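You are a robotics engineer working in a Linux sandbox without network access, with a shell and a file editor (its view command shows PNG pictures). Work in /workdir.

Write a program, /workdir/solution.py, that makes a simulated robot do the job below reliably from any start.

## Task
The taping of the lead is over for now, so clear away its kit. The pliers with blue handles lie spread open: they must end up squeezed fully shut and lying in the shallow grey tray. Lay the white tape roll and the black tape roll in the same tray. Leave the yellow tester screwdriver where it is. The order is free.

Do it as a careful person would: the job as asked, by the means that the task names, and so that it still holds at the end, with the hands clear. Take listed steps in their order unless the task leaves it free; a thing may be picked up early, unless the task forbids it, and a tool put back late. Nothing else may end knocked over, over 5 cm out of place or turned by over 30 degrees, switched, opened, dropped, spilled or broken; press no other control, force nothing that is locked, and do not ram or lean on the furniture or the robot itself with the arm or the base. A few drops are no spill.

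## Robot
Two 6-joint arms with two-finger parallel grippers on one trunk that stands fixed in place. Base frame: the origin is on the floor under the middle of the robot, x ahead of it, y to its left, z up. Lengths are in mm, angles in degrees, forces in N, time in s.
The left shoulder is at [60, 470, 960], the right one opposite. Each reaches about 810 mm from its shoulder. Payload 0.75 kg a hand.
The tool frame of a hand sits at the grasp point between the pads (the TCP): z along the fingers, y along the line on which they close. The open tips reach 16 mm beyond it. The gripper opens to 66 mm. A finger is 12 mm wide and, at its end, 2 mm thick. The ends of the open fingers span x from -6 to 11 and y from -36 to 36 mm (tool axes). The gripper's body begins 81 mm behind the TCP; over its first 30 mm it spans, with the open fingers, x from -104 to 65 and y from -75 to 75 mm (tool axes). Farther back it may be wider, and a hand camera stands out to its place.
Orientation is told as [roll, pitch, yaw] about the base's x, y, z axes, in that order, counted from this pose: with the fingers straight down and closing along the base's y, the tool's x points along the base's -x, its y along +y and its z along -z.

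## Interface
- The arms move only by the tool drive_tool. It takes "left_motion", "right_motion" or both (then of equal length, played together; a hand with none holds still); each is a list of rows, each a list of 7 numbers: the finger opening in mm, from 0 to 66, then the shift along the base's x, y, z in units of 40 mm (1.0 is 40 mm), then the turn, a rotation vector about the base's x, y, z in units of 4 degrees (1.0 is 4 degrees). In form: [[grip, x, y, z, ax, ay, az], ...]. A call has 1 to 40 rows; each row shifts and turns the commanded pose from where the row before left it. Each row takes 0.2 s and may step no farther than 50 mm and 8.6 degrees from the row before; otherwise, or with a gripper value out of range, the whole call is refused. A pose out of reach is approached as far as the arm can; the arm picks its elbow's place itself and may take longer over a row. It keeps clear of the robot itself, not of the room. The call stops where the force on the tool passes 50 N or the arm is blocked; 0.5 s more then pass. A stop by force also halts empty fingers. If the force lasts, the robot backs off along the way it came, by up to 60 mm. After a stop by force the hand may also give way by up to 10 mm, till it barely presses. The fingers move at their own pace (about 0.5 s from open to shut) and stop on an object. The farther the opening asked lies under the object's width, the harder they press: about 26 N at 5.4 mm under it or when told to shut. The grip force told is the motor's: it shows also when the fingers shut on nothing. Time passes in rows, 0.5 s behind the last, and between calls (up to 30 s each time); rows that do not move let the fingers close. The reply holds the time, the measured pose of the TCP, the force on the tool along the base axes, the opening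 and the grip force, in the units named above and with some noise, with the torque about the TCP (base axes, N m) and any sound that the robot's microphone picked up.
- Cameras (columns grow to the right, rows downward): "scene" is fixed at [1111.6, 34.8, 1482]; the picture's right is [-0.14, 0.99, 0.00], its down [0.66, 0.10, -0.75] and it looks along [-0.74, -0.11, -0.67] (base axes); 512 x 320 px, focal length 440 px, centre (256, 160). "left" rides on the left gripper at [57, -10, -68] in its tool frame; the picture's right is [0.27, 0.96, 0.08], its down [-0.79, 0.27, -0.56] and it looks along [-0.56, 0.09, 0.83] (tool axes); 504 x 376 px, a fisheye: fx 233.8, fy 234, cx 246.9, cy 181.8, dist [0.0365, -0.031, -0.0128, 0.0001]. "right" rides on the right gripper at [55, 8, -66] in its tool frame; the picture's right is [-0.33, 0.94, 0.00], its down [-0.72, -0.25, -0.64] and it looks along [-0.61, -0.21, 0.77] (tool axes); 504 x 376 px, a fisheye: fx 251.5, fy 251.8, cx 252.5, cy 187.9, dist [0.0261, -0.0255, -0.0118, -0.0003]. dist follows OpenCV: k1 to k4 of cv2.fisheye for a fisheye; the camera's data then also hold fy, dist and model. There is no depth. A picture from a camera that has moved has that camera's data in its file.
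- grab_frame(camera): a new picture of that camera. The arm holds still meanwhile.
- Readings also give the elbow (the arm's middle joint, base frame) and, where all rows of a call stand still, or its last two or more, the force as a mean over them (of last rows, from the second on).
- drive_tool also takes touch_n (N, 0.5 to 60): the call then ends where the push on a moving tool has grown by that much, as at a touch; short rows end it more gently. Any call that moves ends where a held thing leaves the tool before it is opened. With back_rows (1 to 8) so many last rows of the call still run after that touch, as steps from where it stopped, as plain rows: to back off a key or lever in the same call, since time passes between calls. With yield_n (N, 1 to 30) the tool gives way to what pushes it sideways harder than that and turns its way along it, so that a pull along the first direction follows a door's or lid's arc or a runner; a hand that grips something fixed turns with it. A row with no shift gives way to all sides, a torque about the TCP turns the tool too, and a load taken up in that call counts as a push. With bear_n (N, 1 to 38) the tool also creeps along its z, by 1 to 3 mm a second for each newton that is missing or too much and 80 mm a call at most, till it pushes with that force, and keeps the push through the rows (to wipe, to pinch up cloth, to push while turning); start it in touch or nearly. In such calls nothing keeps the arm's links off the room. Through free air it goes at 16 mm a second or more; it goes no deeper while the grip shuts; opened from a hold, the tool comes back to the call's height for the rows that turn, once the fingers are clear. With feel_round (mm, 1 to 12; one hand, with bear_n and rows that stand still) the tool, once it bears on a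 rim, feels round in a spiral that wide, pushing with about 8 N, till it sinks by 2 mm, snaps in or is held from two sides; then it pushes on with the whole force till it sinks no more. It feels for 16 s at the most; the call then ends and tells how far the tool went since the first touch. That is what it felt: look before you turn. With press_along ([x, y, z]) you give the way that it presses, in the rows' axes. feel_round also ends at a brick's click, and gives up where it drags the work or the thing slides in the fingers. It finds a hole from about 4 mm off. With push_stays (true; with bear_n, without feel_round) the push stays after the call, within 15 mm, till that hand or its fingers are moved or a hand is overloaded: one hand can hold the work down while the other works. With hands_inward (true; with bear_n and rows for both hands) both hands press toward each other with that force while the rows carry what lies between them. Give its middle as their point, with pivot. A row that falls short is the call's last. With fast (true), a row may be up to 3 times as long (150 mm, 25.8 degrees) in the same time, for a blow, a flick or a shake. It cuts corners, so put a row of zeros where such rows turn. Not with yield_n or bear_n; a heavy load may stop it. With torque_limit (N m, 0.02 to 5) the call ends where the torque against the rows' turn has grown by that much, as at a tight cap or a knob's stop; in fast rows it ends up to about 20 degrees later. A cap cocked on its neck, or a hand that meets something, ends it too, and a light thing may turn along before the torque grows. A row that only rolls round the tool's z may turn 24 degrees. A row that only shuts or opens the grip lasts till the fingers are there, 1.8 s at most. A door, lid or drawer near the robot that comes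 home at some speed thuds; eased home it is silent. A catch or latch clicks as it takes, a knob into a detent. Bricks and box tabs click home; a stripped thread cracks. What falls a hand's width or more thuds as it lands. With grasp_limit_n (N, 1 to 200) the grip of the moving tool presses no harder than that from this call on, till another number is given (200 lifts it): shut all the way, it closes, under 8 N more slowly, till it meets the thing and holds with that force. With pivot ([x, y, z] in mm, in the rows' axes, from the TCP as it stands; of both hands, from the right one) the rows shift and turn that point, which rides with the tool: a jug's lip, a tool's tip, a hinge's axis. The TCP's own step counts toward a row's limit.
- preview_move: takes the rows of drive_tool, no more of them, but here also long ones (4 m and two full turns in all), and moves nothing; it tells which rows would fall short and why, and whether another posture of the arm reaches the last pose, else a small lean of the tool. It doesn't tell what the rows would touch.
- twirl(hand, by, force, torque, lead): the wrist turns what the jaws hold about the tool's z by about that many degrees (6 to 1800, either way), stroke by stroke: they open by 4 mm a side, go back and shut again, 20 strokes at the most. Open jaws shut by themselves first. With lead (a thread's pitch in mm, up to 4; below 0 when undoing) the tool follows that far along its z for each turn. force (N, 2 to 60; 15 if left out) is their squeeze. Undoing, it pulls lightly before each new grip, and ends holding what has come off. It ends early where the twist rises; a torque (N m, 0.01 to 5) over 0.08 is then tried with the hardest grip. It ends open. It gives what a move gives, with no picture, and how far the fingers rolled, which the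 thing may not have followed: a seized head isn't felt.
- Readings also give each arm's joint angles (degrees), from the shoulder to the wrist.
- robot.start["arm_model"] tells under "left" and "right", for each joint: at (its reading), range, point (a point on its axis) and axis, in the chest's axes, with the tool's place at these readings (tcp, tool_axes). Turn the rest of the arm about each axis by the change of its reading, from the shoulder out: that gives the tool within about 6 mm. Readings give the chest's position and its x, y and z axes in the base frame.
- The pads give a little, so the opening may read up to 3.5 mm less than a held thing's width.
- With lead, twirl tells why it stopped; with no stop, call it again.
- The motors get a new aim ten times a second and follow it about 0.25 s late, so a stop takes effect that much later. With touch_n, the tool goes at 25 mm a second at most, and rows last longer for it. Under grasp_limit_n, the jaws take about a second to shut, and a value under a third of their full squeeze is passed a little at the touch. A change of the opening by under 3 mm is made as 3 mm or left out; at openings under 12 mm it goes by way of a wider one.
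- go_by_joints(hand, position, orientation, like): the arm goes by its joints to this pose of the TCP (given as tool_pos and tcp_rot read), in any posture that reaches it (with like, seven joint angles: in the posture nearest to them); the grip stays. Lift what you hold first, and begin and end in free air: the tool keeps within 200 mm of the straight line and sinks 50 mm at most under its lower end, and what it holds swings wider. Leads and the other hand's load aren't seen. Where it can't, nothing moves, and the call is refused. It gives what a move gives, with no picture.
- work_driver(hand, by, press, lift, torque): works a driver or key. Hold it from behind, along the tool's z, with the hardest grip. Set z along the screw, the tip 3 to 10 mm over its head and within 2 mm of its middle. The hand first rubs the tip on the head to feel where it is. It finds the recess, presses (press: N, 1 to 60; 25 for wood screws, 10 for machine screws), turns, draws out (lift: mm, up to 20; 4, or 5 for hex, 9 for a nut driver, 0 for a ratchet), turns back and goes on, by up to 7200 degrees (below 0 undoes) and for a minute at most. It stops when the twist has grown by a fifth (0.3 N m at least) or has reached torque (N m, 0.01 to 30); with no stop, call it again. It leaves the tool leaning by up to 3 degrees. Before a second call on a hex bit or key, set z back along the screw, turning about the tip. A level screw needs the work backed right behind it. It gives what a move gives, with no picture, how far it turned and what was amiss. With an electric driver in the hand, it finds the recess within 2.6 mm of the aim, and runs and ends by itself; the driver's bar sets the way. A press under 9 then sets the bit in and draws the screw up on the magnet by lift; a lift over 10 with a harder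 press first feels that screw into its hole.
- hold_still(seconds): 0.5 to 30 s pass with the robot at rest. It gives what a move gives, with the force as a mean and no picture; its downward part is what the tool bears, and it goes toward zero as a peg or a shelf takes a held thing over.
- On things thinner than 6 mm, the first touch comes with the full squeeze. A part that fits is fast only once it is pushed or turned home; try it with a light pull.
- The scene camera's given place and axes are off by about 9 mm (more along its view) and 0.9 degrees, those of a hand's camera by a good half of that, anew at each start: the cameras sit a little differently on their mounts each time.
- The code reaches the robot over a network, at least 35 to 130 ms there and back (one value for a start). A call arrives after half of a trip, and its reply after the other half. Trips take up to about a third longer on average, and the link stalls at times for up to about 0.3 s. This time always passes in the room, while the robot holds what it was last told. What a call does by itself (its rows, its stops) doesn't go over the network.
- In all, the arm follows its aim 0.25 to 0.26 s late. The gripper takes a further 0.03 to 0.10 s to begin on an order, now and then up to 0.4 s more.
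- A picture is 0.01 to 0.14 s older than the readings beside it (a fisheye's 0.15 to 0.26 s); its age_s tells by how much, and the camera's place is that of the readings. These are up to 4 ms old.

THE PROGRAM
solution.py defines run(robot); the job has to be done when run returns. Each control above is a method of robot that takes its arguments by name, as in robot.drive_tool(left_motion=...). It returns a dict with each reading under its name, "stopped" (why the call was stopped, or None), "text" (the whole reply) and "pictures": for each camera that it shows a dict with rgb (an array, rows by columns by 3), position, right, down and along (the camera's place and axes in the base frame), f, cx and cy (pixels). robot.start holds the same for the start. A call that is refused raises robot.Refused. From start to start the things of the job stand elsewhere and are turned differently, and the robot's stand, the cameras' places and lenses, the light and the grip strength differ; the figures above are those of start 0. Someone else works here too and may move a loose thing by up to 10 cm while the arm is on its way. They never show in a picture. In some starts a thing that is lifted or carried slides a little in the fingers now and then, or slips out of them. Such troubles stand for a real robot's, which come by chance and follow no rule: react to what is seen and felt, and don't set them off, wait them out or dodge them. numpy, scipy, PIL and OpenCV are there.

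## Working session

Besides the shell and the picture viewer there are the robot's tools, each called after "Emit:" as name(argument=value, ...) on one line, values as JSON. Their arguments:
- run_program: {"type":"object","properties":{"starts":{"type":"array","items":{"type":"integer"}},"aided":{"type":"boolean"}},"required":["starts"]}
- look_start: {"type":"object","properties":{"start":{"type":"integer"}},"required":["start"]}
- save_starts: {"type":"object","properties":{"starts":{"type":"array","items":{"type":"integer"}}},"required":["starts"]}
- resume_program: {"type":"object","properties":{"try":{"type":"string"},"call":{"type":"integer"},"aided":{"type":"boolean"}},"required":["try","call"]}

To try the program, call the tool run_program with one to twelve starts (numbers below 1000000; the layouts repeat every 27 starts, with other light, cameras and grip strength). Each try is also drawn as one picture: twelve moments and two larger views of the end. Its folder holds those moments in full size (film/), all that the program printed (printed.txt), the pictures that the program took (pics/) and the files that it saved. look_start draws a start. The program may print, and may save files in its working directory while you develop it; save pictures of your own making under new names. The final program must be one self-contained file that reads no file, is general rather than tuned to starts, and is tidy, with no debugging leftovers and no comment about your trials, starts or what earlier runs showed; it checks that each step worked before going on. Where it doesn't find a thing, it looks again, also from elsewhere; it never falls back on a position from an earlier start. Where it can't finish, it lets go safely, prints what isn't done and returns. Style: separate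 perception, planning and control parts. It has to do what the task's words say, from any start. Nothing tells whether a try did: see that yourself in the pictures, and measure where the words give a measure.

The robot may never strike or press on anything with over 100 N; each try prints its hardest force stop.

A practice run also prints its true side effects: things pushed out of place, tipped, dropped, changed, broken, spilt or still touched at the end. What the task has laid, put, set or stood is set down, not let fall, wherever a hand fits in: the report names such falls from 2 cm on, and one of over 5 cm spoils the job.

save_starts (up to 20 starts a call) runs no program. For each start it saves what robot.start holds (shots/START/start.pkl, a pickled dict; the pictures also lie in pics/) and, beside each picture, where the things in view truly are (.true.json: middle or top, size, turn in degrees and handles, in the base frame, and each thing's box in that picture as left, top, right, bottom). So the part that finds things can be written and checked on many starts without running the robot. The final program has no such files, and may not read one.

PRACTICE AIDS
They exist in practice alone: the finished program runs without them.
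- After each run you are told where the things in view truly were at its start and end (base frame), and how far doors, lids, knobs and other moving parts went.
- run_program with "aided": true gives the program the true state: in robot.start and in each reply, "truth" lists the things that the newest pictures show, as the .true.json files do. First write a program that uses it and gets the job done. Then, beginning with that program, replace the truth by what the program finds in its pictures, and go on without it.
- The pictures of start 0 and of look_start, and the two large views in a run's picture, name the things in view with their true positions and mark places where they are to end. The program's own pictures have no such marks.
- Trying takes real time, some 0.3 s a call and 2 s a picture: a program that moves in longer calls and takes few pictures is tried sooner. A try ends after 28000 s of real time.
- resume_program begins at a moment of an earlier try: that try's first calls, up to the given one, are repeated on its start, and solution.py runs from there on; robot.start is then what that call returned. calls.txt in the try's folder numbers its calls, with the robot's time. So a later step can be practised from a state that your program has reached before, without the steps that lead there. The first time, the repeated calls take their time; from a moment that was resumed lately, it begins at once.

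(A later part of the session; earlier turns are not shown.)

```bash
cd /workdir && cat src/f_control.py src/g_job.py
```

```text
# ======================================================================================
# Control
# ======================================================================================

class JointLag:
    """How far each soft joint rests behind its command: a sag, and friction against its last motion."""

    def __init__(self):
        friction = np.array([0.1, 1.1, 0.35, 0.15, 0.15, 0.2])
        self.state = np.stack([np.zeros(6), friction], axis=1)
        self.doubt = np.array([np.diag([0.5, 0.3 * value]) ** 2 for value in friction])
        self.limits = (0.3 * friction, 2.5 * friction)

    def expected(self, directions):
        return self.state[:, 0] + directions * self.state[:, 1]

    def forget_sag(self):
        self.doubt[:, 0, 0] += 0.5 ** 2

    def learn(self, directions, lags, travel):
        """One step of a Kalman filter for each joint that was driven."""
        self.doubt += np.diag([0.08 + 0.003 * travel, 0.02 + 0.0005 * travel]) ** 2
        for joint in np.flatnonzero(directions):
            row, doubt = np.array([1.0, directions[joint]]), self.doubt[joint]
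            gain = doubt @ row / (row @ doubt @ row + 0.08 ** 2)
            self.state[joint] += gain * (lags[joint] - row @ self.state[joint])
            self.doubt[joint] = doubt - np.outer(gain, row @ doubt)
        self.state[:, 1] = np.clip(self.state[:, 1], *self.limits)


class Arm:
    """One arm. Its poses are the true ones as far as its camera has found them."""

    def __init__(self, robot, name, bench):
        self.robot, self.name = robot, name
        self.kinematics = Kinematics(robot.start["arm_model"][name], np.array(robot.start["chest position"]))
        self._note(robot.start)
        picture = robot.start["pictures"][name]
        self.eye = HandEye(picture, self.position, self.read_rotation, bench)
        self.eye.take_in(picture, self.width)
        self.lag = JointLag()
        self.command = self.joints
        self.opening = FULL_OPENING

    def _note(self, reply):
        self.position = np.array(reply[f"{self.name}_tool_pos"], float)
        angles = reply[f"{self.name}_tcp_rot"]
        self.read_rotation = Rotation.from_euler("xyz", angles, degrees=True).as_matrix() @ FINGERS_DOWN
        self.joints = self.kinematics.joints(self.position, self.read_rotation)
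        self.width = reply[f"{self.name}_width"]
        self.force = np.array(reply[f"{self.name}_wrist_force"], float)

    @property
    def rotation(self):
        return from_rotvec(self.eye.skew) @ self.read_rotation

    @property
    def holds_something(self):
        return self.opening == 0.0 and self.width > 3.0

    def _as_read(self, rotation):
        return from_rotvec(-self.eye.skew) @ rotation

    def strain(self, position, rotation):
        return self.kinematics.strain(position, self._as_read(rotation))

    def distance_to(self, place):
        return length((place - self.kinematics.shoulder)[:2])

    def look(self, load=None):
        return self.eye.take_in(self.robot.grab_frame(camera=self.name)["pictures"][self.name], self.width, load)

    def _drive(self, commands, rest=1):
        """Send joint commands as rows, then stand still for some; False if the call was stopped."""
        rows = []
        poses = [self.kinematics.pose(joints) for joints in [self.command, *commands]]
        for (position, rotation), (next_position, next_rotation) in zip(poses, poses[1:]):
            shift, spin = next_position - position, to_rotvec(next_rotation @ rotation.T)
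            parts = int(max(length(shift) / 48, length(spin) / 8.3)) + 1
            rows += [[self.opening, *(shift / parts / 40), *(spin / parts / 4)]] * parts
        rows = np.array(rows + [[self.opening] + [0.0] * 6] * rest).tolist()
        for first in range(0, len(rows), 40):
            reply = self.robot.drive_tool(**{f"{self.name}_motion": rows[first:first + 40]})
            self._note(reply)
            if reply["stopped"]:
                print(f"{self.name} arm: {reply['stopped']}")
                self.command = self.joints
                self.lag.forget_sag()
                return False
        self.command = [self.command, *commands][-1]
        return True

    def _lead(self, aims, start):
        """Commands that run ahead of the aims by each joint's lag, and the joints' last directions."""
        commands, directions, mark, lead = [], np.zeros(6), start, self.command - start
        for aim in aims:
            moving = np.abs(aim - mark) > 0.06
            directions, mark = np.where(moving, np.sign(aim - mark), directions), np.where(moving, aim, mark)
            commands.append(aim + np.where(directions == 0, lead, self.lag.expected(directions)))
        return commands, directions

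    def _within_reach(self, position, rotation):
        """The position, drawn in toward the shoulder as far as the arm's reach demands."""
        inward = at_height(-heading(bearing(self.kinematics.wrist(position, rotation))), 0.0)
        goals = position + np.arange(0, 400, 2)[:, None] * inward
        spans = length(self.kinematics.wrist(goals, rotation))
        return goals[np.argmax(spans < self.kinematics.upper + self.kinematics.fore - 4)]

    def move(self, position, rotation=None, pace=30.0, within=6.0):
        """Go to a pose at so many mm a row, correcting till it is near enough; False if stopped."""
        rotation = self.read_rotation if rotation is None else self._as_read(rotation)
        position = self._within_reach(position, rotation)
        goal = (position, rotation)
        for _ in range(4):
            here = (self.position, self.read_rotation)
            positions, rotations = self.kinematics.way(here, goal, np.linspace(0, 1, 9), self.holds_something)
            travel = length(np.diff(positions, axis=0)).sum()
            spin = length(to_rotvec(rotations[1:] @ np.swapaxes(rotations[:-1], 1, 2))).sum()
            count = int(1.4 * max(travel, 4.5 * spin) / pace) + 1 + (travel > 6)
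            shares = np.arange(1, count + 1) / count
            eased = shares - 0.4 * np.sin(2 * np.pi * shares) / (2 * np.pi)
            aims = self.kinematics.joints(*self.kinematics.way(here, goal, eased, self.holds_something))
            commands, directions = self._lead(aims, self.joints)
            if not self._drive(commands):
                return False
            if np.abs(self.command - self.joints).max() > 6:
                self.command = self.joints + self.lag.expected(directions)      # the rows fell short
            else:
                self.lag.learn(directions, self.command - self.joints, travel + 2 * spin)
            askew = length(to_rotvec(rotation @ self.read_rotation.T))
            if length((position - self.position) * [1, 1, 0.6]) < within and askew < 1 + within / 3:
                break
        return True

    def lower(self, position, rotation):
        """Sink toward a pose, and past it, till something bears the hand; then ease off.

        Each joint keeps one direction, for it would jump if it were reversed.
        Returns how far above the pose the hand came to rest.
        """
        rotation = self._as_read(rotation)
        start, drop = self.joints, max(self.position[2] - position[2], 10.0)
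        travel = self.kinematics.joints(self._within_reach(position, rotation), rotation) - start
        directions = np.sign(travel) * (np.abs(travel) > 0.15)
        lead, least = self.command - start, self.lag.expected(0.6 * directions)
        lead = np.where(directions * (least - lead) > 0, least, lead)
        depth, above, stalls = 0.0, drop, 0
        while depth < drop + 30.0:
            far, before = above > 10.0, self.joints
            depth += 3.5 if far else 2.5
            aim = start + travel * depth / drop
            if not self._drive([aim + lead], rest=0):
                break
            stalls = stalls + 1 if self.position[2] - position[2] > above - 1.0 else 0
            above = self.position[2] - position[2]
            if stalls > 1 and above - (drop - depth) > (7.5 if far else 3.5):
                self._drive([self.joints + self.lag.expected(np.array([0, -0.7, 0, 0, 0, 0]))], rest=0)
                break
            driven = (directions * (self.joints - before) > 0.05) | (directions * (aim - self.joints) > 0)
            lead += 0.7 * far * driven * (aim - self.joints)
        return self.position[2] - position[2]

    def rise_to(self, height, pace=20.0):
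        """Go straight up till the TCP is at least this high over the bench."""
        z = self.eye.bench + height
        return z < self.position[2] + 8.0 or self.move(at_height(self.position, z), pace=pace)

    def set_fingers(self, opening):
        self.opening = float(opening)
        self._drive([], rest=3)




# ======================================================================================
# The job
# ======================================================================================

KIT = ("pliers", "white roll", "black roll")
FAR_VIEW, NEAR_VIEW = 230.0, 170.0      # heights of the TCP over the bench


class Setback(Exception):
    """A step didn't work; the hand is empty, and the job goes on from a new look."""


class Job:
    def __init__(self, robot):
        self.robot = robot
        bench = min(robot.start[f"{name}_tool_pos"][2] for name in HANDS) - FAR_VIEW
        self.arms = [Arm(robot, name, bench) for name in HANDS]
        self.out_working = set(self.arms)
        self.workplace = Workplace()
        self.scene = self.without_arms(robot.start["pictures"]["scene"])

    # ---- Looking ----------------------------------------------------------------------

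    @property
    def bench(self):
        return min((arm.eye for arm in self.arms), key=lambda eye: eye.bench_doubt).bench

    @property
    def work_middle(self):
        """The tray's place or, till that is known, the point that the scene camera is aimed at."""
        if self.workplace.tray:
            return self.workplace.tray.middle
        return self.scene.position + self.scene.axes[2] * (self.bench - self.scene.position[2]) / self.scene.axes[2, 2]

    def without_arms(self, picture):
        view = View(picture)
        for arm in self.arms:
            view = view.without(*arm_balls(arm.kinematics, arm.position, arm.rotation))
        return view

    def make_way(self, worker=None):
        """Bring the arms to rest, except the one that is to work."""
        for arm in self.arms:
            if arm in self.out_working and arm is not worker:
                arm.rise_to(NEAR_VIEW)
                height = max(self.bench + FAR_VIEW + 20.0, arm.kinematics.shoulder[2] + 60.0)
                watched = level_grid(self.work_middle, 300.0, 50.0, self.bench)
                arm.move(*resting_pose(arm.kinematics, height, self.scene.position, watched), within=20.0)
        self.out_working = {worker}

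    def nearest_arm(self, place):
        return min(self.arms, key=lambda arm: arm.distance_to(place))

    def arm_for(self, place):
        """The arm that serves the tray if it reaches this place too, else the one nearest to it."""
        arm = self.nearest_arm(self.workplace.tray.middle)
        return arm if arm.distance_to(place) < 630.0 else self.nearest_arm(place)

    def view(self, arm, place, height, swing):
        """Look at a place with a hand's camera."""
        self.make_way(arm)
        if arm.eye.bench_doubt > 30.0 and self.workplace.tray:
            arm.eye.bench, arm.eye.bench_doubt = self.bench, 10.0
        arm.rise_to(NEAR_VIEW - 50.0)
        arm.opening = FULL_OPENING
        arm.move(*viewing_pose(arm, at_height(place, arm.eye.bench), height, swing), within=15.0)
        view = arm.look()
        if self.workplace.tray:
            self.workplace.follow_tray(view, search=self.workplace.tray.room(place) > 0)
        return view

    def places_to_look(self, name):
        """Where the named thing or the tray may be, the likeliest place first."""
        yield from self.likeliest(name)
        self.make_way()
        self.scene = self.without_arms(self.robot.grab_frame(camera="scene")["pictures"]["scene"])
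        yield from self.scene_hints(name)[:3]
        around = self.work_middle + at_height(270.0 * heading(np.arange(0, 360, 45)), 0.0)
        yield from filter(self.can_view, [self.work_middle, *around])

    def likeliest(self, name):
        """The place where it was last seen, as a list that is empty if it never was."""
        return [self.workplace.things[name].middle] if name in self.workplace.things else self.scene_hints(name)[:1]

    def scene_hints(self, name):
        if name == "tray":
            found = filter(None, [find_tray(self.scene, self.work_middle, 550.0)])
        else:
            found = find_thing(self.scene, name, at_height(self.work_middle, self.bench), 480.0)
        return [thing.middle for thing in found if self.can_view(thing.middle)]

    def can_view(self, place):
        arm = self.nearest_arm(place)
        return arm.distance_to(place) < 800.0 and place[0] > arm.kinematics.shoulder[0] + 100.0

    def locate_tray(self):
        for place in self.places_to_look("tray"):
            arm = self.nearest_arm(place)
            views = [self.view(arm, place, FAR_VIEW, swing) for swing in (-40.0, 40.0)]
            if arm.eye.knows_bench and self.workplace.measure_tray(views, place):
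                return
        raise Setback("the tray wasn't found")

    def locate(self, name):
        """Get two good views of the thing; returns the arm that took them."""
        for place in self.places_to_look(name):
            arm = self.arm_for(place)
            if self.examine(arm, name, place):
                return arm
        raise Setback("not found")

    def examine(self, arm, name, place):
        first = self.workplace.follow(name, self.view(arm, place, FAR_VIEW, -35.0), place)
        place, height = (first.middle, NEAR_VIEW) if first else (place, FAR_VIEW)
        return self.workplace.follow(name, self.view(arm, place, height, 35.0), place)

    def check_tray(self, arm):
        """Look again at the tray and at all that ought to lie in it."""
        workplace = self.workplace
        unseen = [thing.name for thing in workplace.things.values() if workplace.in_tray(thing)]
        for swing in (0.0, 70.0, -70.0):
            view = self.view(arm, workplace.tray.middle, NEAR_VIEW, swing)
            unseen = [name for name in unseen
                      if not (workplace.follow(name, view, workplace.tray.middle) and workplace.is_stowed(name))]
            if not unseen:
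                return
        for name in unseen:
            workplace.lose(workplace.things[name])

    # ---- Handling ---------------------------------------------------------------------

    def choose_transfer(self, viewer, name):
        """The easiest of: either arm straight to the tray, or one arm to where the other takes over."""
        workplace = self.workplace
        thing = workplace.things[name]
        surroundings = Surroundings(workplace, thing, viewer.eye.views)
        later_arms = [self.arm_for(place) for roll in self.left_over() if roll not in (name, "pliers")
                      for place in self.likeliest(roll)]
        spots = leaving_room(surroundings.tray_spots(thing), thing, later_arms, self.arms, surroundings)
        plans = [plan_transfer(arm, thing, spots, surroundings) for arm in self.arms]
        if min(plan.cost for plan in plans) > 2 * RELAY_COST:
            second, first = sorted(self.arms, key=lambda arm: arm.distance_to(workplace.tray.middle))
            for swing in (-40.0, 40.0):
                self.view(viewer, meeting_place(self.arms, workplace.tray), NEAR_VIEW, swing)
            plans.append(plan_relay(first, second, thing, Surroundings(workplace, thing, viewer.eye.views)))
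        best = min(plans, key=lambda plan: plan.cost + (plan.arm is not viewer))
        if best.cost == np.inf:
            raise Setback("no arm can bring it to the tray")
        return best

    def reach_for(self, plan, name):
        """Bring the open fingers down on both sides of the thing, keeping an eye on it."""
        arm, workplace = plan.arm, self.workplace
        planned = thing = workplace.things[name]

        def grip_pose():
            return plan.hold.pose(thing.middle, plan.pick_yaw + thing.yaw - planned.yaw)

        position, rotation = grip_pose()
        arm.move(at_height(position, arm.position[2]), rotation, within=20.0)
        for height, within in ((80.0, 8.0), (30.0, 1.5), (30.0, 1.5), (30.0, 1.5)):
            if not arm.move(position + height * UP, rotation, pace=20.0, within=within):
                raise Setback("the arm was stopped on its way down")
            thing = workplace.follow(name, arm.look(), thing.middle)
            if not thing or thing.distance_to(planned) > 25.0:
                raise Setback("no longer where it was seen")
            position, rotation = grip_pose()
            if height < 50.0 and length((position - arm.position)[:2]) < 2.5:
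                break
        if arm.lower(position, rotation) > 7.0:
            raise Setback("the fingers didn't come to rest beside it")

    def grip(self, plan, name):
        """Close the fingers with their whole force, which also squeezes the pliers shut; returns the load."""
        arm, thing = plan.arm, self.workplace.things[name]
        self.workplace.lose(thing)
        arm.set_fingers(0.0)
        if abs(arm.width - grip_width(thing)) > 12.0:
            self.let_go(arm)
            raise Setback("the grip failed")
        if isinstance(thing, Roll):
            return replace(thing, yaw=plan.pick_yaw)
        return replace(as_held(self.workplace.follow(name, arm.look()) or thing), scale=thing.scale)

    def feel_load(self, arm, load, hold):
        """Note where the load is now, and make sure that the fingers still have it."""
        self.workplace.lose(hold.carried(load, arm.position, arm.rotation))
        if abs(arm.width - grip_width(load)) > 12.0:
            arm.set_fingers(0.0)
        if not arm.holds_something:
            arm.rise_to(NEAR_VIEW - 50.0)
            raise Setback("slipped out of the fingers")

    def carry(self, arm, load, hold, goal):
        """Lift the load and bring it over its goal, looking after each leg; returns the hold and the goal."""
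        workplace = self.workplace
        load, to_tray = hold.carried(load, arm.position, arm.rotation), workplace.in_tray(goal)
        pose = hold.pose(at_height(load.middle, arm.eye.bench + CARRY_HEIGHT), load.yaw)
        for _ in range(12):
            arm.move(*pose, pace=16.0, within=3.0)
            self.feel_load(arm, load, hold)
            view = arm.look(hold.carried(load, arm.position, arm.rotation))
            load = hold.carried(load, arm.position, arm.rotation)
            seen = as_held(fit_thing(view, load, flat=False))
            if seen.is_sure and seen.distance_to(load) > 8.0:
                load, hold = seen, Hold.of(seen, arm.position, arm.rotation)
            if to_tray:
                tray = workplace.tray
                workplace.follow_tray(view.without(*load.hull()), search=workplace.in_tray(load))
                goal = renew_goal(arm, hold, goal.taken_along(tray, workplace.tray), Surroundings(workplace, load))
            pose = hold.pose(at_height(goal.middle, view.bench + CARRY_HEIGHT), goal.yaw)
            shift, spin = length(pose[0] - arm.position), length(to_rotvec(pose[1] @ arm.rotation.T))
            if shift < 10.0 and spin < 6.0:
                break
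            legs = np.ceil(max(shift / 130.0, spin / 70.0))
            pose = [part[0] for part in arm.kinematics.way((arm.position, arm.rotation), pose, [1 / legs], loaded=True)]
        arm.move(*pose, pace=16.0, within=3.0)
        self.feel_load(arm, load, hold)
        return hold, goal

    def deliver(self, plan, load):
        """Lay the load at its goal or, if something lies in the way there, back where it came from."""
        arm, hold = plan.arm, Hold.of(load, plan.arm.position, plan.arm.rotation)
        for goal in (plan.goal, load):
            hold, goal = self.carry(arm, load, hold, goal)
            goal = replace(self.workplace.laid_flat(goal, arm.eye.bench), yaw=goal.yaw)
            above = arm.lower(*hold.pose(goal.middle, goal.yaw))
            self.feel_load(arm, load, hold)
            if above < 12.0:
                break
        self.let_go(arm)

    @staticmethod
    def let_go(arm):
        arm.set_fingers(release_opening(arm.width))
        arm.rise_to(60.0, pace=10.0)

    def stow(self, name):
        """One try at bringing the thing to the tray, or at least nearer to it."""
        viewer = self.locate(name)
        if self.workplace.is_stowed(name):
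            return
        plan = self.choose_transfer(viewer, name)
        if plan.arm is not viewer and not self.examine(plan.arm, name, self.workplace.things[name].middle):
            raise Setback("no longer where it was seen")
        self.reach_for(plan, name)
        self.deliver(plan, self.grip(plan, name))
        if plan.to_tray:
            self.check_tray(plan.arm)

    def left_over(self):
        return [name for name in KIT if not self.workplace.is_stowed(name)]

    def work(self):
        self.locate_tray()
        tries = dict.fromkeys(KIT, 7)
        while names := [name for name in self.left_over() if tries[name] > 0]:
            tries[names[0]] -= 1
            try:
                self.stow(names[0])
            except Setback as setback:
                print(f"{names[0]}: {setback}")


def run(robot):
    job = Job(robot)
    try:
        job.work()
    except (Setback, robot.Refused) as trouble:
        print(f"Can't go on: {trouble}")
    job.make_way()
    left_over = job.left_over()
    print("Not done: " + ", ".join(left_over) if left_over else "The shut pliers and both rolls lie in the tray.")
```

```bash
cd /workdir && cat dev/build.sh && ls dev && cat dev/harness.py 2>/dev/null; cat dev/sm.py dev/lg.sh dev/rv.py dev/vw.py dev/common.py dev/ed.py
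```

```text
#!/bin/sh
cd /workdir; cat src/*.py > dev/sol.py
[ "$1" = dev ] && cat dev/sol.py dev/harness.py > solution.py
[ "$1" = final ] && cp dev/sol.py solution.py
python -c "import ast;ast.parse(open('dev/sol.py').read())"
build.sh
common.py
ed.py
harness.py
kin.py
lg.sh
probe_lib.py
rv.py
sm.py
sol.py
t1.py
t10.py
t11.py
t12.py
t13.py
t14.py
t15.py
t2.py
t3.py
t4.py
t5.py
t6.py
t7.py
t8.py
t9.py
vw.py


# ---- DEV HARNESS ----
import pickle, time, traceback, io
_run=run
def run(robot):
    np.set_printoptions(precision=1,suppress=True,linewidth=200)
    f=open('log.txt','w');V=[];st={'t':0,'T':robot.start.get('truth') or []}
    def L(*a): print(f"{st['t']:6.1f}",*a,file=f,flush=True)
    def S(x):
        if isinstance(x,Thing): return f"<{x.name} {x.middle} y{x.yaw:.1f} l{np.array(x.lean)} s{x.scale:.3f} {getattr(x,'spread',0):.1f} sc{x.score:.2f}>"
        if isinstance(x,Tray): return f"<tray {x.middle} y{x.yaw:.1f} {x.size} sc{x.score:.2f} n{x.sides_seen}>"
        if isinstance(x,Transfer): return f"<plan {x.cost:.1f} {x.arm.name} {S(x.hold)} py{x.pick_yaw} {S(x.goal)} {x.to_tray}>"
        if isinstance(x,Hold): return f"<hold {x.offset} {Rotation.from_matrix(x.rotation@FINGERS_DOWN).as_euler('ZXY',degrees=True)}>"
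        if isinstance(x,Arm): return x.name
        if isinstance(x,(list,tuple)): return '('+' '.join(S(y) for y in x[:3])+')'
        if isinstance(x,np.ndarray): return str(x) if x.size<4 else ''
        if isinstance(x,(float,np.floating)): return f'{x:.1f}'
        return str(x) if isinstance(x,(str,bool,int,np.bool_)) or x is None else ''
    class Proxy:
        def __getattr__(s,n): return getattr(robot,n)
        def drive_tool(s,**k):
            r=robot.drive_tool(**k);h='left' if 'left_motion' in k else 'right';st['t']=r['t']
            L('      .',h[0],len(k[h+'_motion']),r[h+'_tool_pos'],r[h+'_tcp_rot'],r[h+'_wrist_force'],r[h+'_width'],r['stopped'] or '',*[l for l in r['text'].split('\n') if 'sound' in l or 'heard' in l]);return r
        def grab_frame(s,camera):
            r=robot.grab_frame(camera=camera);st['pic']=r['pictures'][camera];st['T']=r.get('truth') or [];return r
    def spy(owner,n,depth=[0]):
        g=owner[n] if isinstance(owner,dict) else getattr(owner,n)
        def w(*a,**k):
            quiet=depth[0]>0;leaf=n.startswith('find_');depth[0]+=leaf;t0=time.process_time()
            try: r=g(*a,**k)
            except Setback as e: L(n,'SETBACK',e);raise
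            finally: depth[0]-=leaf
            if not quiet: L(n,*[S(x) for x in a if not isinstance(x,(Thing,Tray,tuple,list,Hold,Transfer))],'->',S(r),f'{time.process_time()-t0:.1f}s')
            return r
        if isinstance(owner,dict): owner[n]=w
        else: setattr(owner,n,w)
    G=_run.__globals__
    for n in 'fit_thing fit_tray find_tray find_thing plan_transfer plan_relay renew_goal'.split(): spy(G,n)
    for n in 'lower'.split(): spy(Arm,n)
    for n in 'stow locate grip carry check_tray choose_transfer'.split(): spy(Job,n)
    ol=Arm.look
    def N(t):
        if 'roll' not in t['name']: return t['name'].split()[-1]
        sizes=st.setdefault('sizes',set());sizes|={tuple(x['size']) for x in st['T']+(robot.start.get('truth') or []) if 'roll' in x['name'] and 'size' in x}
        return 'roll' if len(sizes)!=2 else 'WB'[sorted(sizes).index(tuple(t['size']))]
    def look(a,load=None):
        t0=time.process_time();v=ol(a,load);e=a.eye;p=dict(st['pic']);p['rgb']=cv2.imencode('.png',np.asarray(p['rgb'],np.uint8))[1]
        V.append(dict(arm=a.name,pic=p,position=v.position,axes=v.axes,tcp=v.tcp,rotation=v.rotation,width=a.width,bench=e.bench,truth=st['T'],load=load and dict(load.__dict__)))
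        L(f'LOOK#{len(V)-1}',a.name,a.position,f'bench {e.bench:.1f}~{e.bench_doubt:.1f}',e.skew,f'{time.process_time()-t0:.1f}s',*[f"{N(t)}{t['centre']}y{t.get('yaw')}t{t.get('tilt')}" if 'now' not in t else f"now{t['now']}" for t in st['T'] if 'centre' in t and any(k in t['name'] for k in('pliers','roll','tray'))]);return v
    Arm.look=look
    try: _run(Proxy())
    except Exception: traceback.print_exc();L(traceback.format_exc())
    pickle.dump(V,open('views.pkl','wb'));print('t',st['t'],'looks',len(V))
# sm.py RUN... : one-line events
import sys,re,glob,numpy as np
def num(s): return [float(x) for x in re.findall(r'-?\d+\.?\d*',s)]
for pat in sys.argv[1:]:
  for d in sorted(glob.glob(f'/workdir/runs/{pat}'),key=lambda d:num(d)):
    o=[];last={};look=0
    for l in open(d+'/log.txt'):
        if 'Traceback' in l: o.append('CRASH')
        if not re.match(r' *\d+\.\d ',l): continue
        t=float(l.split()[0])
        if '      .' in l:
            m=re.search(r'\] [-\d.]+ (\S.*)',l)
            if m: o.append(f'!{t:.0f}:{m[1][:50]}')
            continue
        if 'LOOK#' in l:
            look=int(re.search(r'#(\d+)',l)[1]);m=re.search(r'tray\[([^]]*)\]',l)
            if m:
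                p=np.array(num(m[1]))
                if 'tray' in last and np.linalg.norm(p-last['tray'])>2.9: o.append(f'TRAY+{np.linalg.norm(p-last["tray"]):.0f}#{look}')
                last['tray']=p
            for n,pp in re.findall(r' (pliers|W|B)\[([^]]*)\]',l):
                p=np.array(num(pp))
                if n in last and np.linalg.norm(p-last[n])>6 and n[0].upper()!=last.get('held'): o.append(f'MOVED-{n}{np.linalg.norm(p-last[n]):.0f}#{look}')
                last[n]=p
            for n,tl in re.findall(r'(\w+)\[[^]]*\]y[-\d.]+t(\d+)',l):
                if int(tl)>6: o.append(f'tilt-{n}{tl}#{look}')
        elif ' choose_transfer' in l and '->' in l:
            m=re.search(r'<plan (\S+) (\w)\w+ <hold \[[^]]*\] \[([^]]*)\].*(True|False)>',l);a=num(m[3]);o.append(f'[{t:.0f}s {l.split()[3][0].upper()}{m[2]} c{m[1]} p{a[2]:.0f}'+(f' k{a[1]:.0f}' if abs(a[1])>1 else '')+(' flip' if abs(a[0])>90 else '')+(' relay' if m[4]=='False' else '')+']')
        elif ' locate' in l: last['cur']=l.split()[2][0].upper();last['held']=None
        elif ' lower' in l: last['held']=last['cur'];o.append('L'+l.split('->')[1].split()[0])
        elif 'stow SETBACK' in l: o.append(f'**{t:.0f}s#{look} '+l.split('SETBACK')[1].strip()[:28]+'**')
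    print(d.split('/')[-1],*o)
#!/bin/sh
# lg.sh RUN from to : condensed log
awk -v a=${2:-0} -v b=${3:-99999} '$1>=a && $1<=b' /workdir/runs/$1/log.txt | grep -v '      \.' | grep -v 'fit_tray' | sed -e 's/ l\[0. 0.\]//g' -e 's/\([0-9]\)\.0\([],t ]\)/\1\2/g' -e 's/ [0-9.]*s$//' -e 's/  */ /g' | cut -c1-${W:-200}
# helpers to rebuild views from a run
from common import *
from sol import *
def views(run): return pickle.load(open(f'/workdir/runs/{run}/views.pkl','rb'))
def mk(d):
    p=dict(d['pic']);p['rgb']=cv2.imdecode(p['rgb'],1);v=HandView(p,np.zeros(3),np.eye(3),d['width'])
    v.position,v.axes,v.tcp,v.rotation,v.bench=d['position'],d['axes'],d['tcp'],d['rotation'],d['bench'];v.pivot=v.tcp;v.hide_fingers();v.rgb=p['rgb'];return v
def draw(v,t,txt=''):
    im=v.rgb.copy()
    if isinstance(t,Pliers):
        for c,r in zip(*t.discs()): cv2.circle(im,v.project(c).astype(int).tolist(),int(r/v.pixel_size(c)),(0,255,0),1)
    elif t is not None:
        for z in (0,t.height): cv2.polylines(im,[v.project(t.middle+at_height(t.radius*heading(np.arange(0,360,10)),z)@t.attitude.T).astype(np.int32)],True,(0,255,0),1)
    cv2.putText(im,txt,(5,20),0,0.6,(255,255,0),2);return im
# vw.py RUN i j k ... : sheet of hand views
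import sys,pickle,cv2,numpy as np
V=pickle.load(open(f'/workdir/runs/{sys.argv[1]}/views.pkl','rb'));I=[]
for i in sys.argv[2:]:
    im=cv2.imdecode(V[int(i)]['pic']['rgb'],1)[...,::-1].copy();cv2.putText(im,i,(5,20),0,0.7,(0,255,255),2);I.append(im)
while len(I)%3 and len(I)>3: I.append(I[0]*0)
cv2.imwrite('/workdir/out/vw.png',np.vstack([np.hstack(I[i:i+3]) for i in range(0,len(I),3)]))
import pickle,json,glob,numpy as np,cv2,os
def load(s): return pickle.load(open(f'/workdir/shots/{s}/start.pkl','rb'))
def truth(s):
    out=[];seen=set()
    for c in ['scene','left','right']:
        for t in json.load(open(f'/workdir/shots/{s}/pics/000_{c}.true.json'))['things']:
            k=(t['name'],str(t.get('centre',t.get('top'))))
            if k not in seen: seen.add(k); out.append(t)
    return out
def sheet(ims,cols,fn):
    h=max(i.shape[0] for i in ims);w=max(i.shape[1] for i in ims)
    rows=(len(ims)+cols-1)//cols
    S=np.zeros((rows*h,cols*w,3),np.uint8)
    for k,i in enumerate(ims):
        if i.ndim==2: i=np.dstack([i]*3)
        S[k//cols*h:k//cols*h+i.shape[0],k%cols*w:k%cols*w+i.shape[1]]=i
    cv2.imwrite(fn,S[...,::-1])
from scipy.spatial.transform import Rotation as Rot
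np.set_printoptions(precision=2,suppress=True,linewidth=200)
D0=np.diag([-1.,1,-1])
def proj(p,X):
    R=np.array([p['right'],p['down'],p['along']]);v=(X-p['position'])@R.T
    if p.get('model')=='fisheye':
        r=np.hypot(v[...,0],v[...,1])+1e-9;t=np.arctan2(r,v[...,2]);k=p['dist'];t2=t*t
        s=t*(1+t2*(k[0]+t2*(k[1]+t2*(k[2]+t2*k[3]))))/r
    else: s=1/v[...,2]
    return np.stack([p['f']*s*v[...,0]+p['cx'],p.get('fy',p['f'])*s*v[...,1]+p['cy']],-1)
def ortho(p,c,yaw,xr,yr,res):
    xs=np.arange(xr[0],xr[1],res);ys=np.arange(yr[1],yr[0],-res);X,Y=np.meshgrid(xs,ys)
    a=np.radians(yaw);P=np.stack([c[0]+X*np.cos(a)-Y*np.sin(a),c[1]+X*np.sin(a)+Y*np.cos(a),0*X+c[2]],-1)
    uv=proj(p,P).astype(np.float32)
    return cv2.remap(p['rgb'],uv[...,0],uv[...,1],cv2.INTER_CUBIC)
def find(T,name): return [t for t in T if t['name']==name and 'top' not in t]
def toolpose(d,h): return np.array(d[h+'_tool_pos']),Rot.from_euler('xyz',d[h+'_tcp_rot'],degrees=True).as_matrix()@D0
def rays(p,uv):
    uv=np.asarray(uv,float);x=(uv[...,0]-p['cx'])/p['f'];y=(uv[...,1]-p['cy'])/p.get('fy',p['f'])
    if p.get('model')=='fisheye':
        td=np.hypot(x,y)+1e-9;t=td.copy();k=p['dist']
        for _ in range(12): t2=t*t;t=np.minimum(td/(1+t2*(k[0]+t2*(k[1]+t2*(k[2]+t2*k[3])))),1.3)
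        v=np.stack([x/td*np.sin(t),y/td*np.sin(t),np.cos(t)],-1)
    else: v=np.stack([x,y,x*0+1],-1);v/=np.linalg.norm(v,axis=-1,keepdims=True)
    return v@np.array([p['right'],p['down'],p['along']])
class Ed:
    def __init__(s,n): s.p='/workdir/src/'+n+'.py';s.s=open(s.p).read()
    def __enter__(s): return s
    def __exit__(s,t,*a):
        if t is None: open(s.p,'w').write(s.s)
    def sub(s,a,b):
        assert s.s.count(a)==1,(s.s.count(a),a);s.s=s.s.replace(a,b)
    def span(s,a,b,new):
        assert s.s.count(a)==1,(s.s.count(a),a);i=s.s.index(a);j=len(s.s) if b is None else s.s.index(b,i);s.s=s.s[:i]+new+s.s[j:]
```

```bash
cd /workdir && ls runs runs/011_start16 && nproc && free -g
```

```text
runs:
003_start0
004_start1
004_start2
004_start4
008_start1
008_start3
008_start6
009_start1
009_start2
009_start3
010_start0
010_start10
010_start4
010_start5
010_start6
010_start7
010_start8
010_start9
011_start11
011_start12
011_start13
011_start14
011_start15
011_start16
011_start17
011_start18
011_start19
011_start20
011_start8
011_start9

runs/011_start16:
calls.txt
film
film.png
log.txt
pics
printed.txt
solution.py
views.pkl
2
               total        used        free      shared  buff/cache   available
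Mem:               3           0           3           0           0           3
Swap:              0           0           0
```

```bash
cd /workdir/dev && export OMP_NUM_THREADS=1 OPENBLAS_NUM_THREADS=1 && python sm.py '011_*' && W=170 ./lg.sh 011_start16 0 60 | head -50; cat t12.py | head -60
```

```text
011_start8 [23s Pl c9.4 p-30 k-3] L2.4 tilt-pliers12#10 tilt-pliers11#11 tilt-pliers7#12 L4.2 [100s Wl c0.0 p0] L1.2 L1.2 [157s Bl c0.0 p0] L0.6 L0.1 TRAY+4#30
011_start9 [26s Pr c3.7 p-25] L2.5 tilt-pliers8#6 tilt-pliers8#7 tilt-pliers7#8 L10.4 [106s Wl c1.2 p0] L-2.7 L2.7 TRAY+4#19 [165s Bl c0.0 p0] L-0.7 L1.6
011_start11 [23s Pr c6.5 p0] L0.7 L0.5 [108s Wr c3.1 p-25] L1.8 L3.2 [197s Bl c1.3 p-15] L1.6 L-0.2
011_start12 [24s Pr c3.8 p-10] L-1.0 L3.3 [109s Wl c1.6 p15] L0.4 L0.3 [177s Bl c3.2 p-10] L0.6 L-0.2
011_start13 [28s Pr c8.1 p25 flip] L1.7 L1.4 [115s Wl c0.0 p0] L-0.3 L-0.5 [173s Bl c0.0 p0] L-0.4 L0.6
011_start14 [23s Pr c4.1 p-10] L1.1 L7.3 TRAY+4#10 [91s Wl c2.3 p-10] L-2.1 L1.6 [167s Bl c1.7 p-15] L-0.5 L-2.0
011_start15 [25s Pl c14.0 p-10 k-9] L1.0 !61:stopped in row 15 (left hand): the held thing left **66s#7 slipped out of the fingers** [72s Pl c13.5 p-5] L-1.3 **102s#11 the grip failed** [110s Pl c3.3 p-5 k3] L-0.7 **140s#15 the grip failed** [148s Pl c8.2 p-5 k3] L-0.2 L1.6 [215s Wl c0.2 p0] L-1.1 L-0.2 [282s Bl c0.0 p0] L-1.4 L4.1
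011_start16 [39s Pr c4.1 p-20] L1.9 L5.3 [151s Wl c0.1 p0] L-0.6 L3.0 [254s Bl c2.7 p20] L-0.5 L-0.6
011_start17 [28s Pr c5.6 p15 flip] L-0.9 L4.6 [107s Wl c1.0 p10] L-0.3 L-0.8 TRAY+4#20 [179s Bl c0.0 p0] L0.2 L0.0 TRAY+3#27
011_start18 [26s Pr c0.6 p0] L10.9 **46s#5 the fingers didn't come to r** [54s Pr c0.4 p0] L0.1 L-0.5 [127s Wl c3.3 p-5] L0.6 L0.2 [190s Bl c7.1 p-15] L0.7 L-0.4
011_start19 [24s Pr c8.1 p5] L0.6 L9.2 [103s Wl c5.3 p-10] L0.2 L1.0 [165s Bl c1.0 p-10] L0.3 L-0.5
011_start20 [32s Pr c21.2 p0 k6] L-0.2 L-1.9 [94s Wr c0.6 p10] L1.0 L-1.0 [171s Bl c4.7 p-30] L-1.1 L-8.4 TRAY+4#30
 0 find_tray [324. 9.2 719.1] 550 -> None
 13.6 find_tray [324. 9.2 719.1] 550 -> <tray [863.5 698. 719.1] y177.3 [213.9 155.6] sc0.54 n4>
 21.2 LOOK#0 left [265.7 27.1 937.4] bench 702.4~5.5 [-2.3 0.6 1.4] 0.3s now25 pliers[296, -311, 704]y-78t0 W[353, 252, 705]y-136t0 B[387, 324, 705]y-86t0 tray[378, 77, 7
 23.5 LOOK#1 left [332.7 62.1 932.5] bench 702.4~5.5 [-2.5 0.3 1.5] 0.3s now25 pliers[296, -311, 704]y-78t0 W[353, 252, 705]y-136t0 B[387, 324, 705]y-86t0 tray[378, 77, 7
 23.5 find_tray [324. 9.2 702.4] 150 -> <tray [379.4 80.1 702.4] y72.1 [185.2 219.6] sc0.82 n4>
 23.5 find_thing pliers [379.2 80.2 702.4] 480 -> (<pliers [ 307.9 -306.5 702.4] y294.1 s0.962 24.8 sc0.97> <pliers [ 307.8 -306.5 702.4] y294.1 s0.962 24.8 sc0.97> <plie
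 35.5 LOOK#2 right [ 280.3 -358.1 928.6] bench 696.4~5.5 [-0.8 1.4 1.9] 0.3s now25 pliers[296, -311, 704]y-78t0 W[353, 252, 705]y-136t0 B[387, 324, 705]y-86t0
 35.5 find_thing pliers [ 307.9 -306.5 696.4] 150 -> (<pliers [ 307.9 -290.3 696.4] y295.3 s0.974 24.9 sc0.98> <pliers [ 307.9 -290.3 696.4] y295.3 s0.974 24.9 sc0.98> <p
 35.5 fit_thing -> <pliers [ 308. -290.3 696.4] y295.3 s0.974 24.9 sc0.98>
 39 LOOK#3 right [ 263.7 -281.9 865.9] bench 694.9~4.4 [-1.1 1.4 2.1] 0.4s now25 pliers[296, -311, 704]y-78t0 W[353, 252, 705]y-136t0 B[387, 324, 705]y-86t0 tray[378, 77,
 39 fit_thing -> <pliers [ 306.9 -288.1 694.9] y295.4 s0.978 25.1 sc0.98>
 39 locate pliers -> right
 39 find_thing white roll [379.2 80.2 694.9] 480 -> ()
 39 find_thing black roll [379.2 80.2 694.9] 480 -> (<black roll [ 14.9 168.5 694.9] y0 s0.952 0 sc0.33>)
 39 plan_transfer left -> <plan inf left None py0 <pliers [ 306.9 -288.1 694.9] y295.4 s0.978 25.1 sc0.98> True>
 39 plan_transfer right -> <plan 4.1 right <hold [-1.1 0. 17.7] [ -0. 0. -20.]> py295.4055530685784 <pliers [356.5 68.6 697.9] y377.2 s0.978 0 sc0.98> True>
 39 choose_transfer right pliers -> <plan 4.1 right <hold [-1.1 0. 17.7] [ -0. 0. -20.]> py295.4055530685784 <pliers [356.5 68.6 697.9] y377.2 s0.978 0 sc0.98> True>
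 49.9 LOOK#4 right [ 305.8 -288.4 793.8] bench 694.3~2.6 [-2.3 0. 2. ] 0.4s now25 pliers[296, -311, 704]y-78t0 W[353, 252, 705]y-136t0 B[387, 324, 705]y-86t0 tray[378, 77
 49.9 fit_thing -> <pliers [ 304.2 -290. 694.3] y295.9 s0.961 26 sc0.98>
 52.4 LOOK#5 right [ 302.3 -288.8 742. ] bench 694.0~1.7 [-2.3 -0.1 2.1] 0.4s now25 pliers[296, -311, 704]y-78t0 W[353, 252, 705]y-136t0 B[387, 324, 705]y-86t0 tray[378, 
 52.4 fit_thing -> <pliers [ 303.6 -290.9 694. ] y296.8 s0.958 27.1 sc0.95>
from common import *
from sol import *
from multiprocessing import Pool
import re
def one(s):
    T0=truth(s);tr=find(T0,'bench tray')[0];z0=tr['foot_top_z'][0];d=load(s);h='right' if s==6 else 'left'
    W=[];w=66
    for l in open(f'/workdir/runs/008_start{s}/log.txt'):
        if re.match(r'    \d',l): w=float(l.split()[-1])
        elif l.split()[0] in 'tray high mid hover held placed end'.split(): W.append(w)
    eye=HandEye(d['pictures'][h],*toolpose(d,h),z0+40);eye.take_in(d['pictures'][h],66);O=[];tray=None
    for k,((tag,pic,*_,T),w) in enumerate(zip(pickle.load(open(f'/workdir/runs/008_start{s}/views.pkl','rb')),W)):
        ld=None
        if tag=='held':
            v=HandView(pic,eye.seat,eye.seat_axes,w);ld=Roll(name='white roll',middle=v.tcp+v.rotation@[2.5,0,8]-8*UP,scale=(w+2)/49)
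        v=eye.take_in(pic,w,ld)
        if ld: v=v.without(*ld.hull())
        o=f'{s} {tag:7} {eye.bench-z0:5.1f} {eye.bench_doubt:.1f} {eye.skew}'
        if k==1:
            tray=fit_tray(eye.views[-2:],find_tray(v,at_height(tr['centre'],eye.bench),200),True);f=tray;o+=f' size {tray.size-tr["size"][1::-1]}'
        elif k>1:
            f=fit_tray([v],replace(tray,middle=at_height(tray.middle,eye.bench)),doubt=6)
            g=find_tray(v,at_height(tray.middle+50,eye.bench),140,tray.size);o+=' find '+(f'{length(g.middle-f.middle):.0f}' if g else '-')
        if k>0: o+=f' T {f.score:.2f} {f.sides_seen} {(f.middle-at_height(tr["centre"],eye.bench)).round()} {wrap(f.yaw-tr["yaw"]-90,180):.1f}'
        O.append(o)
    return '\n'.join(O)
for o in Pool(2).imap(one,(1,3,6)): print(o)
```

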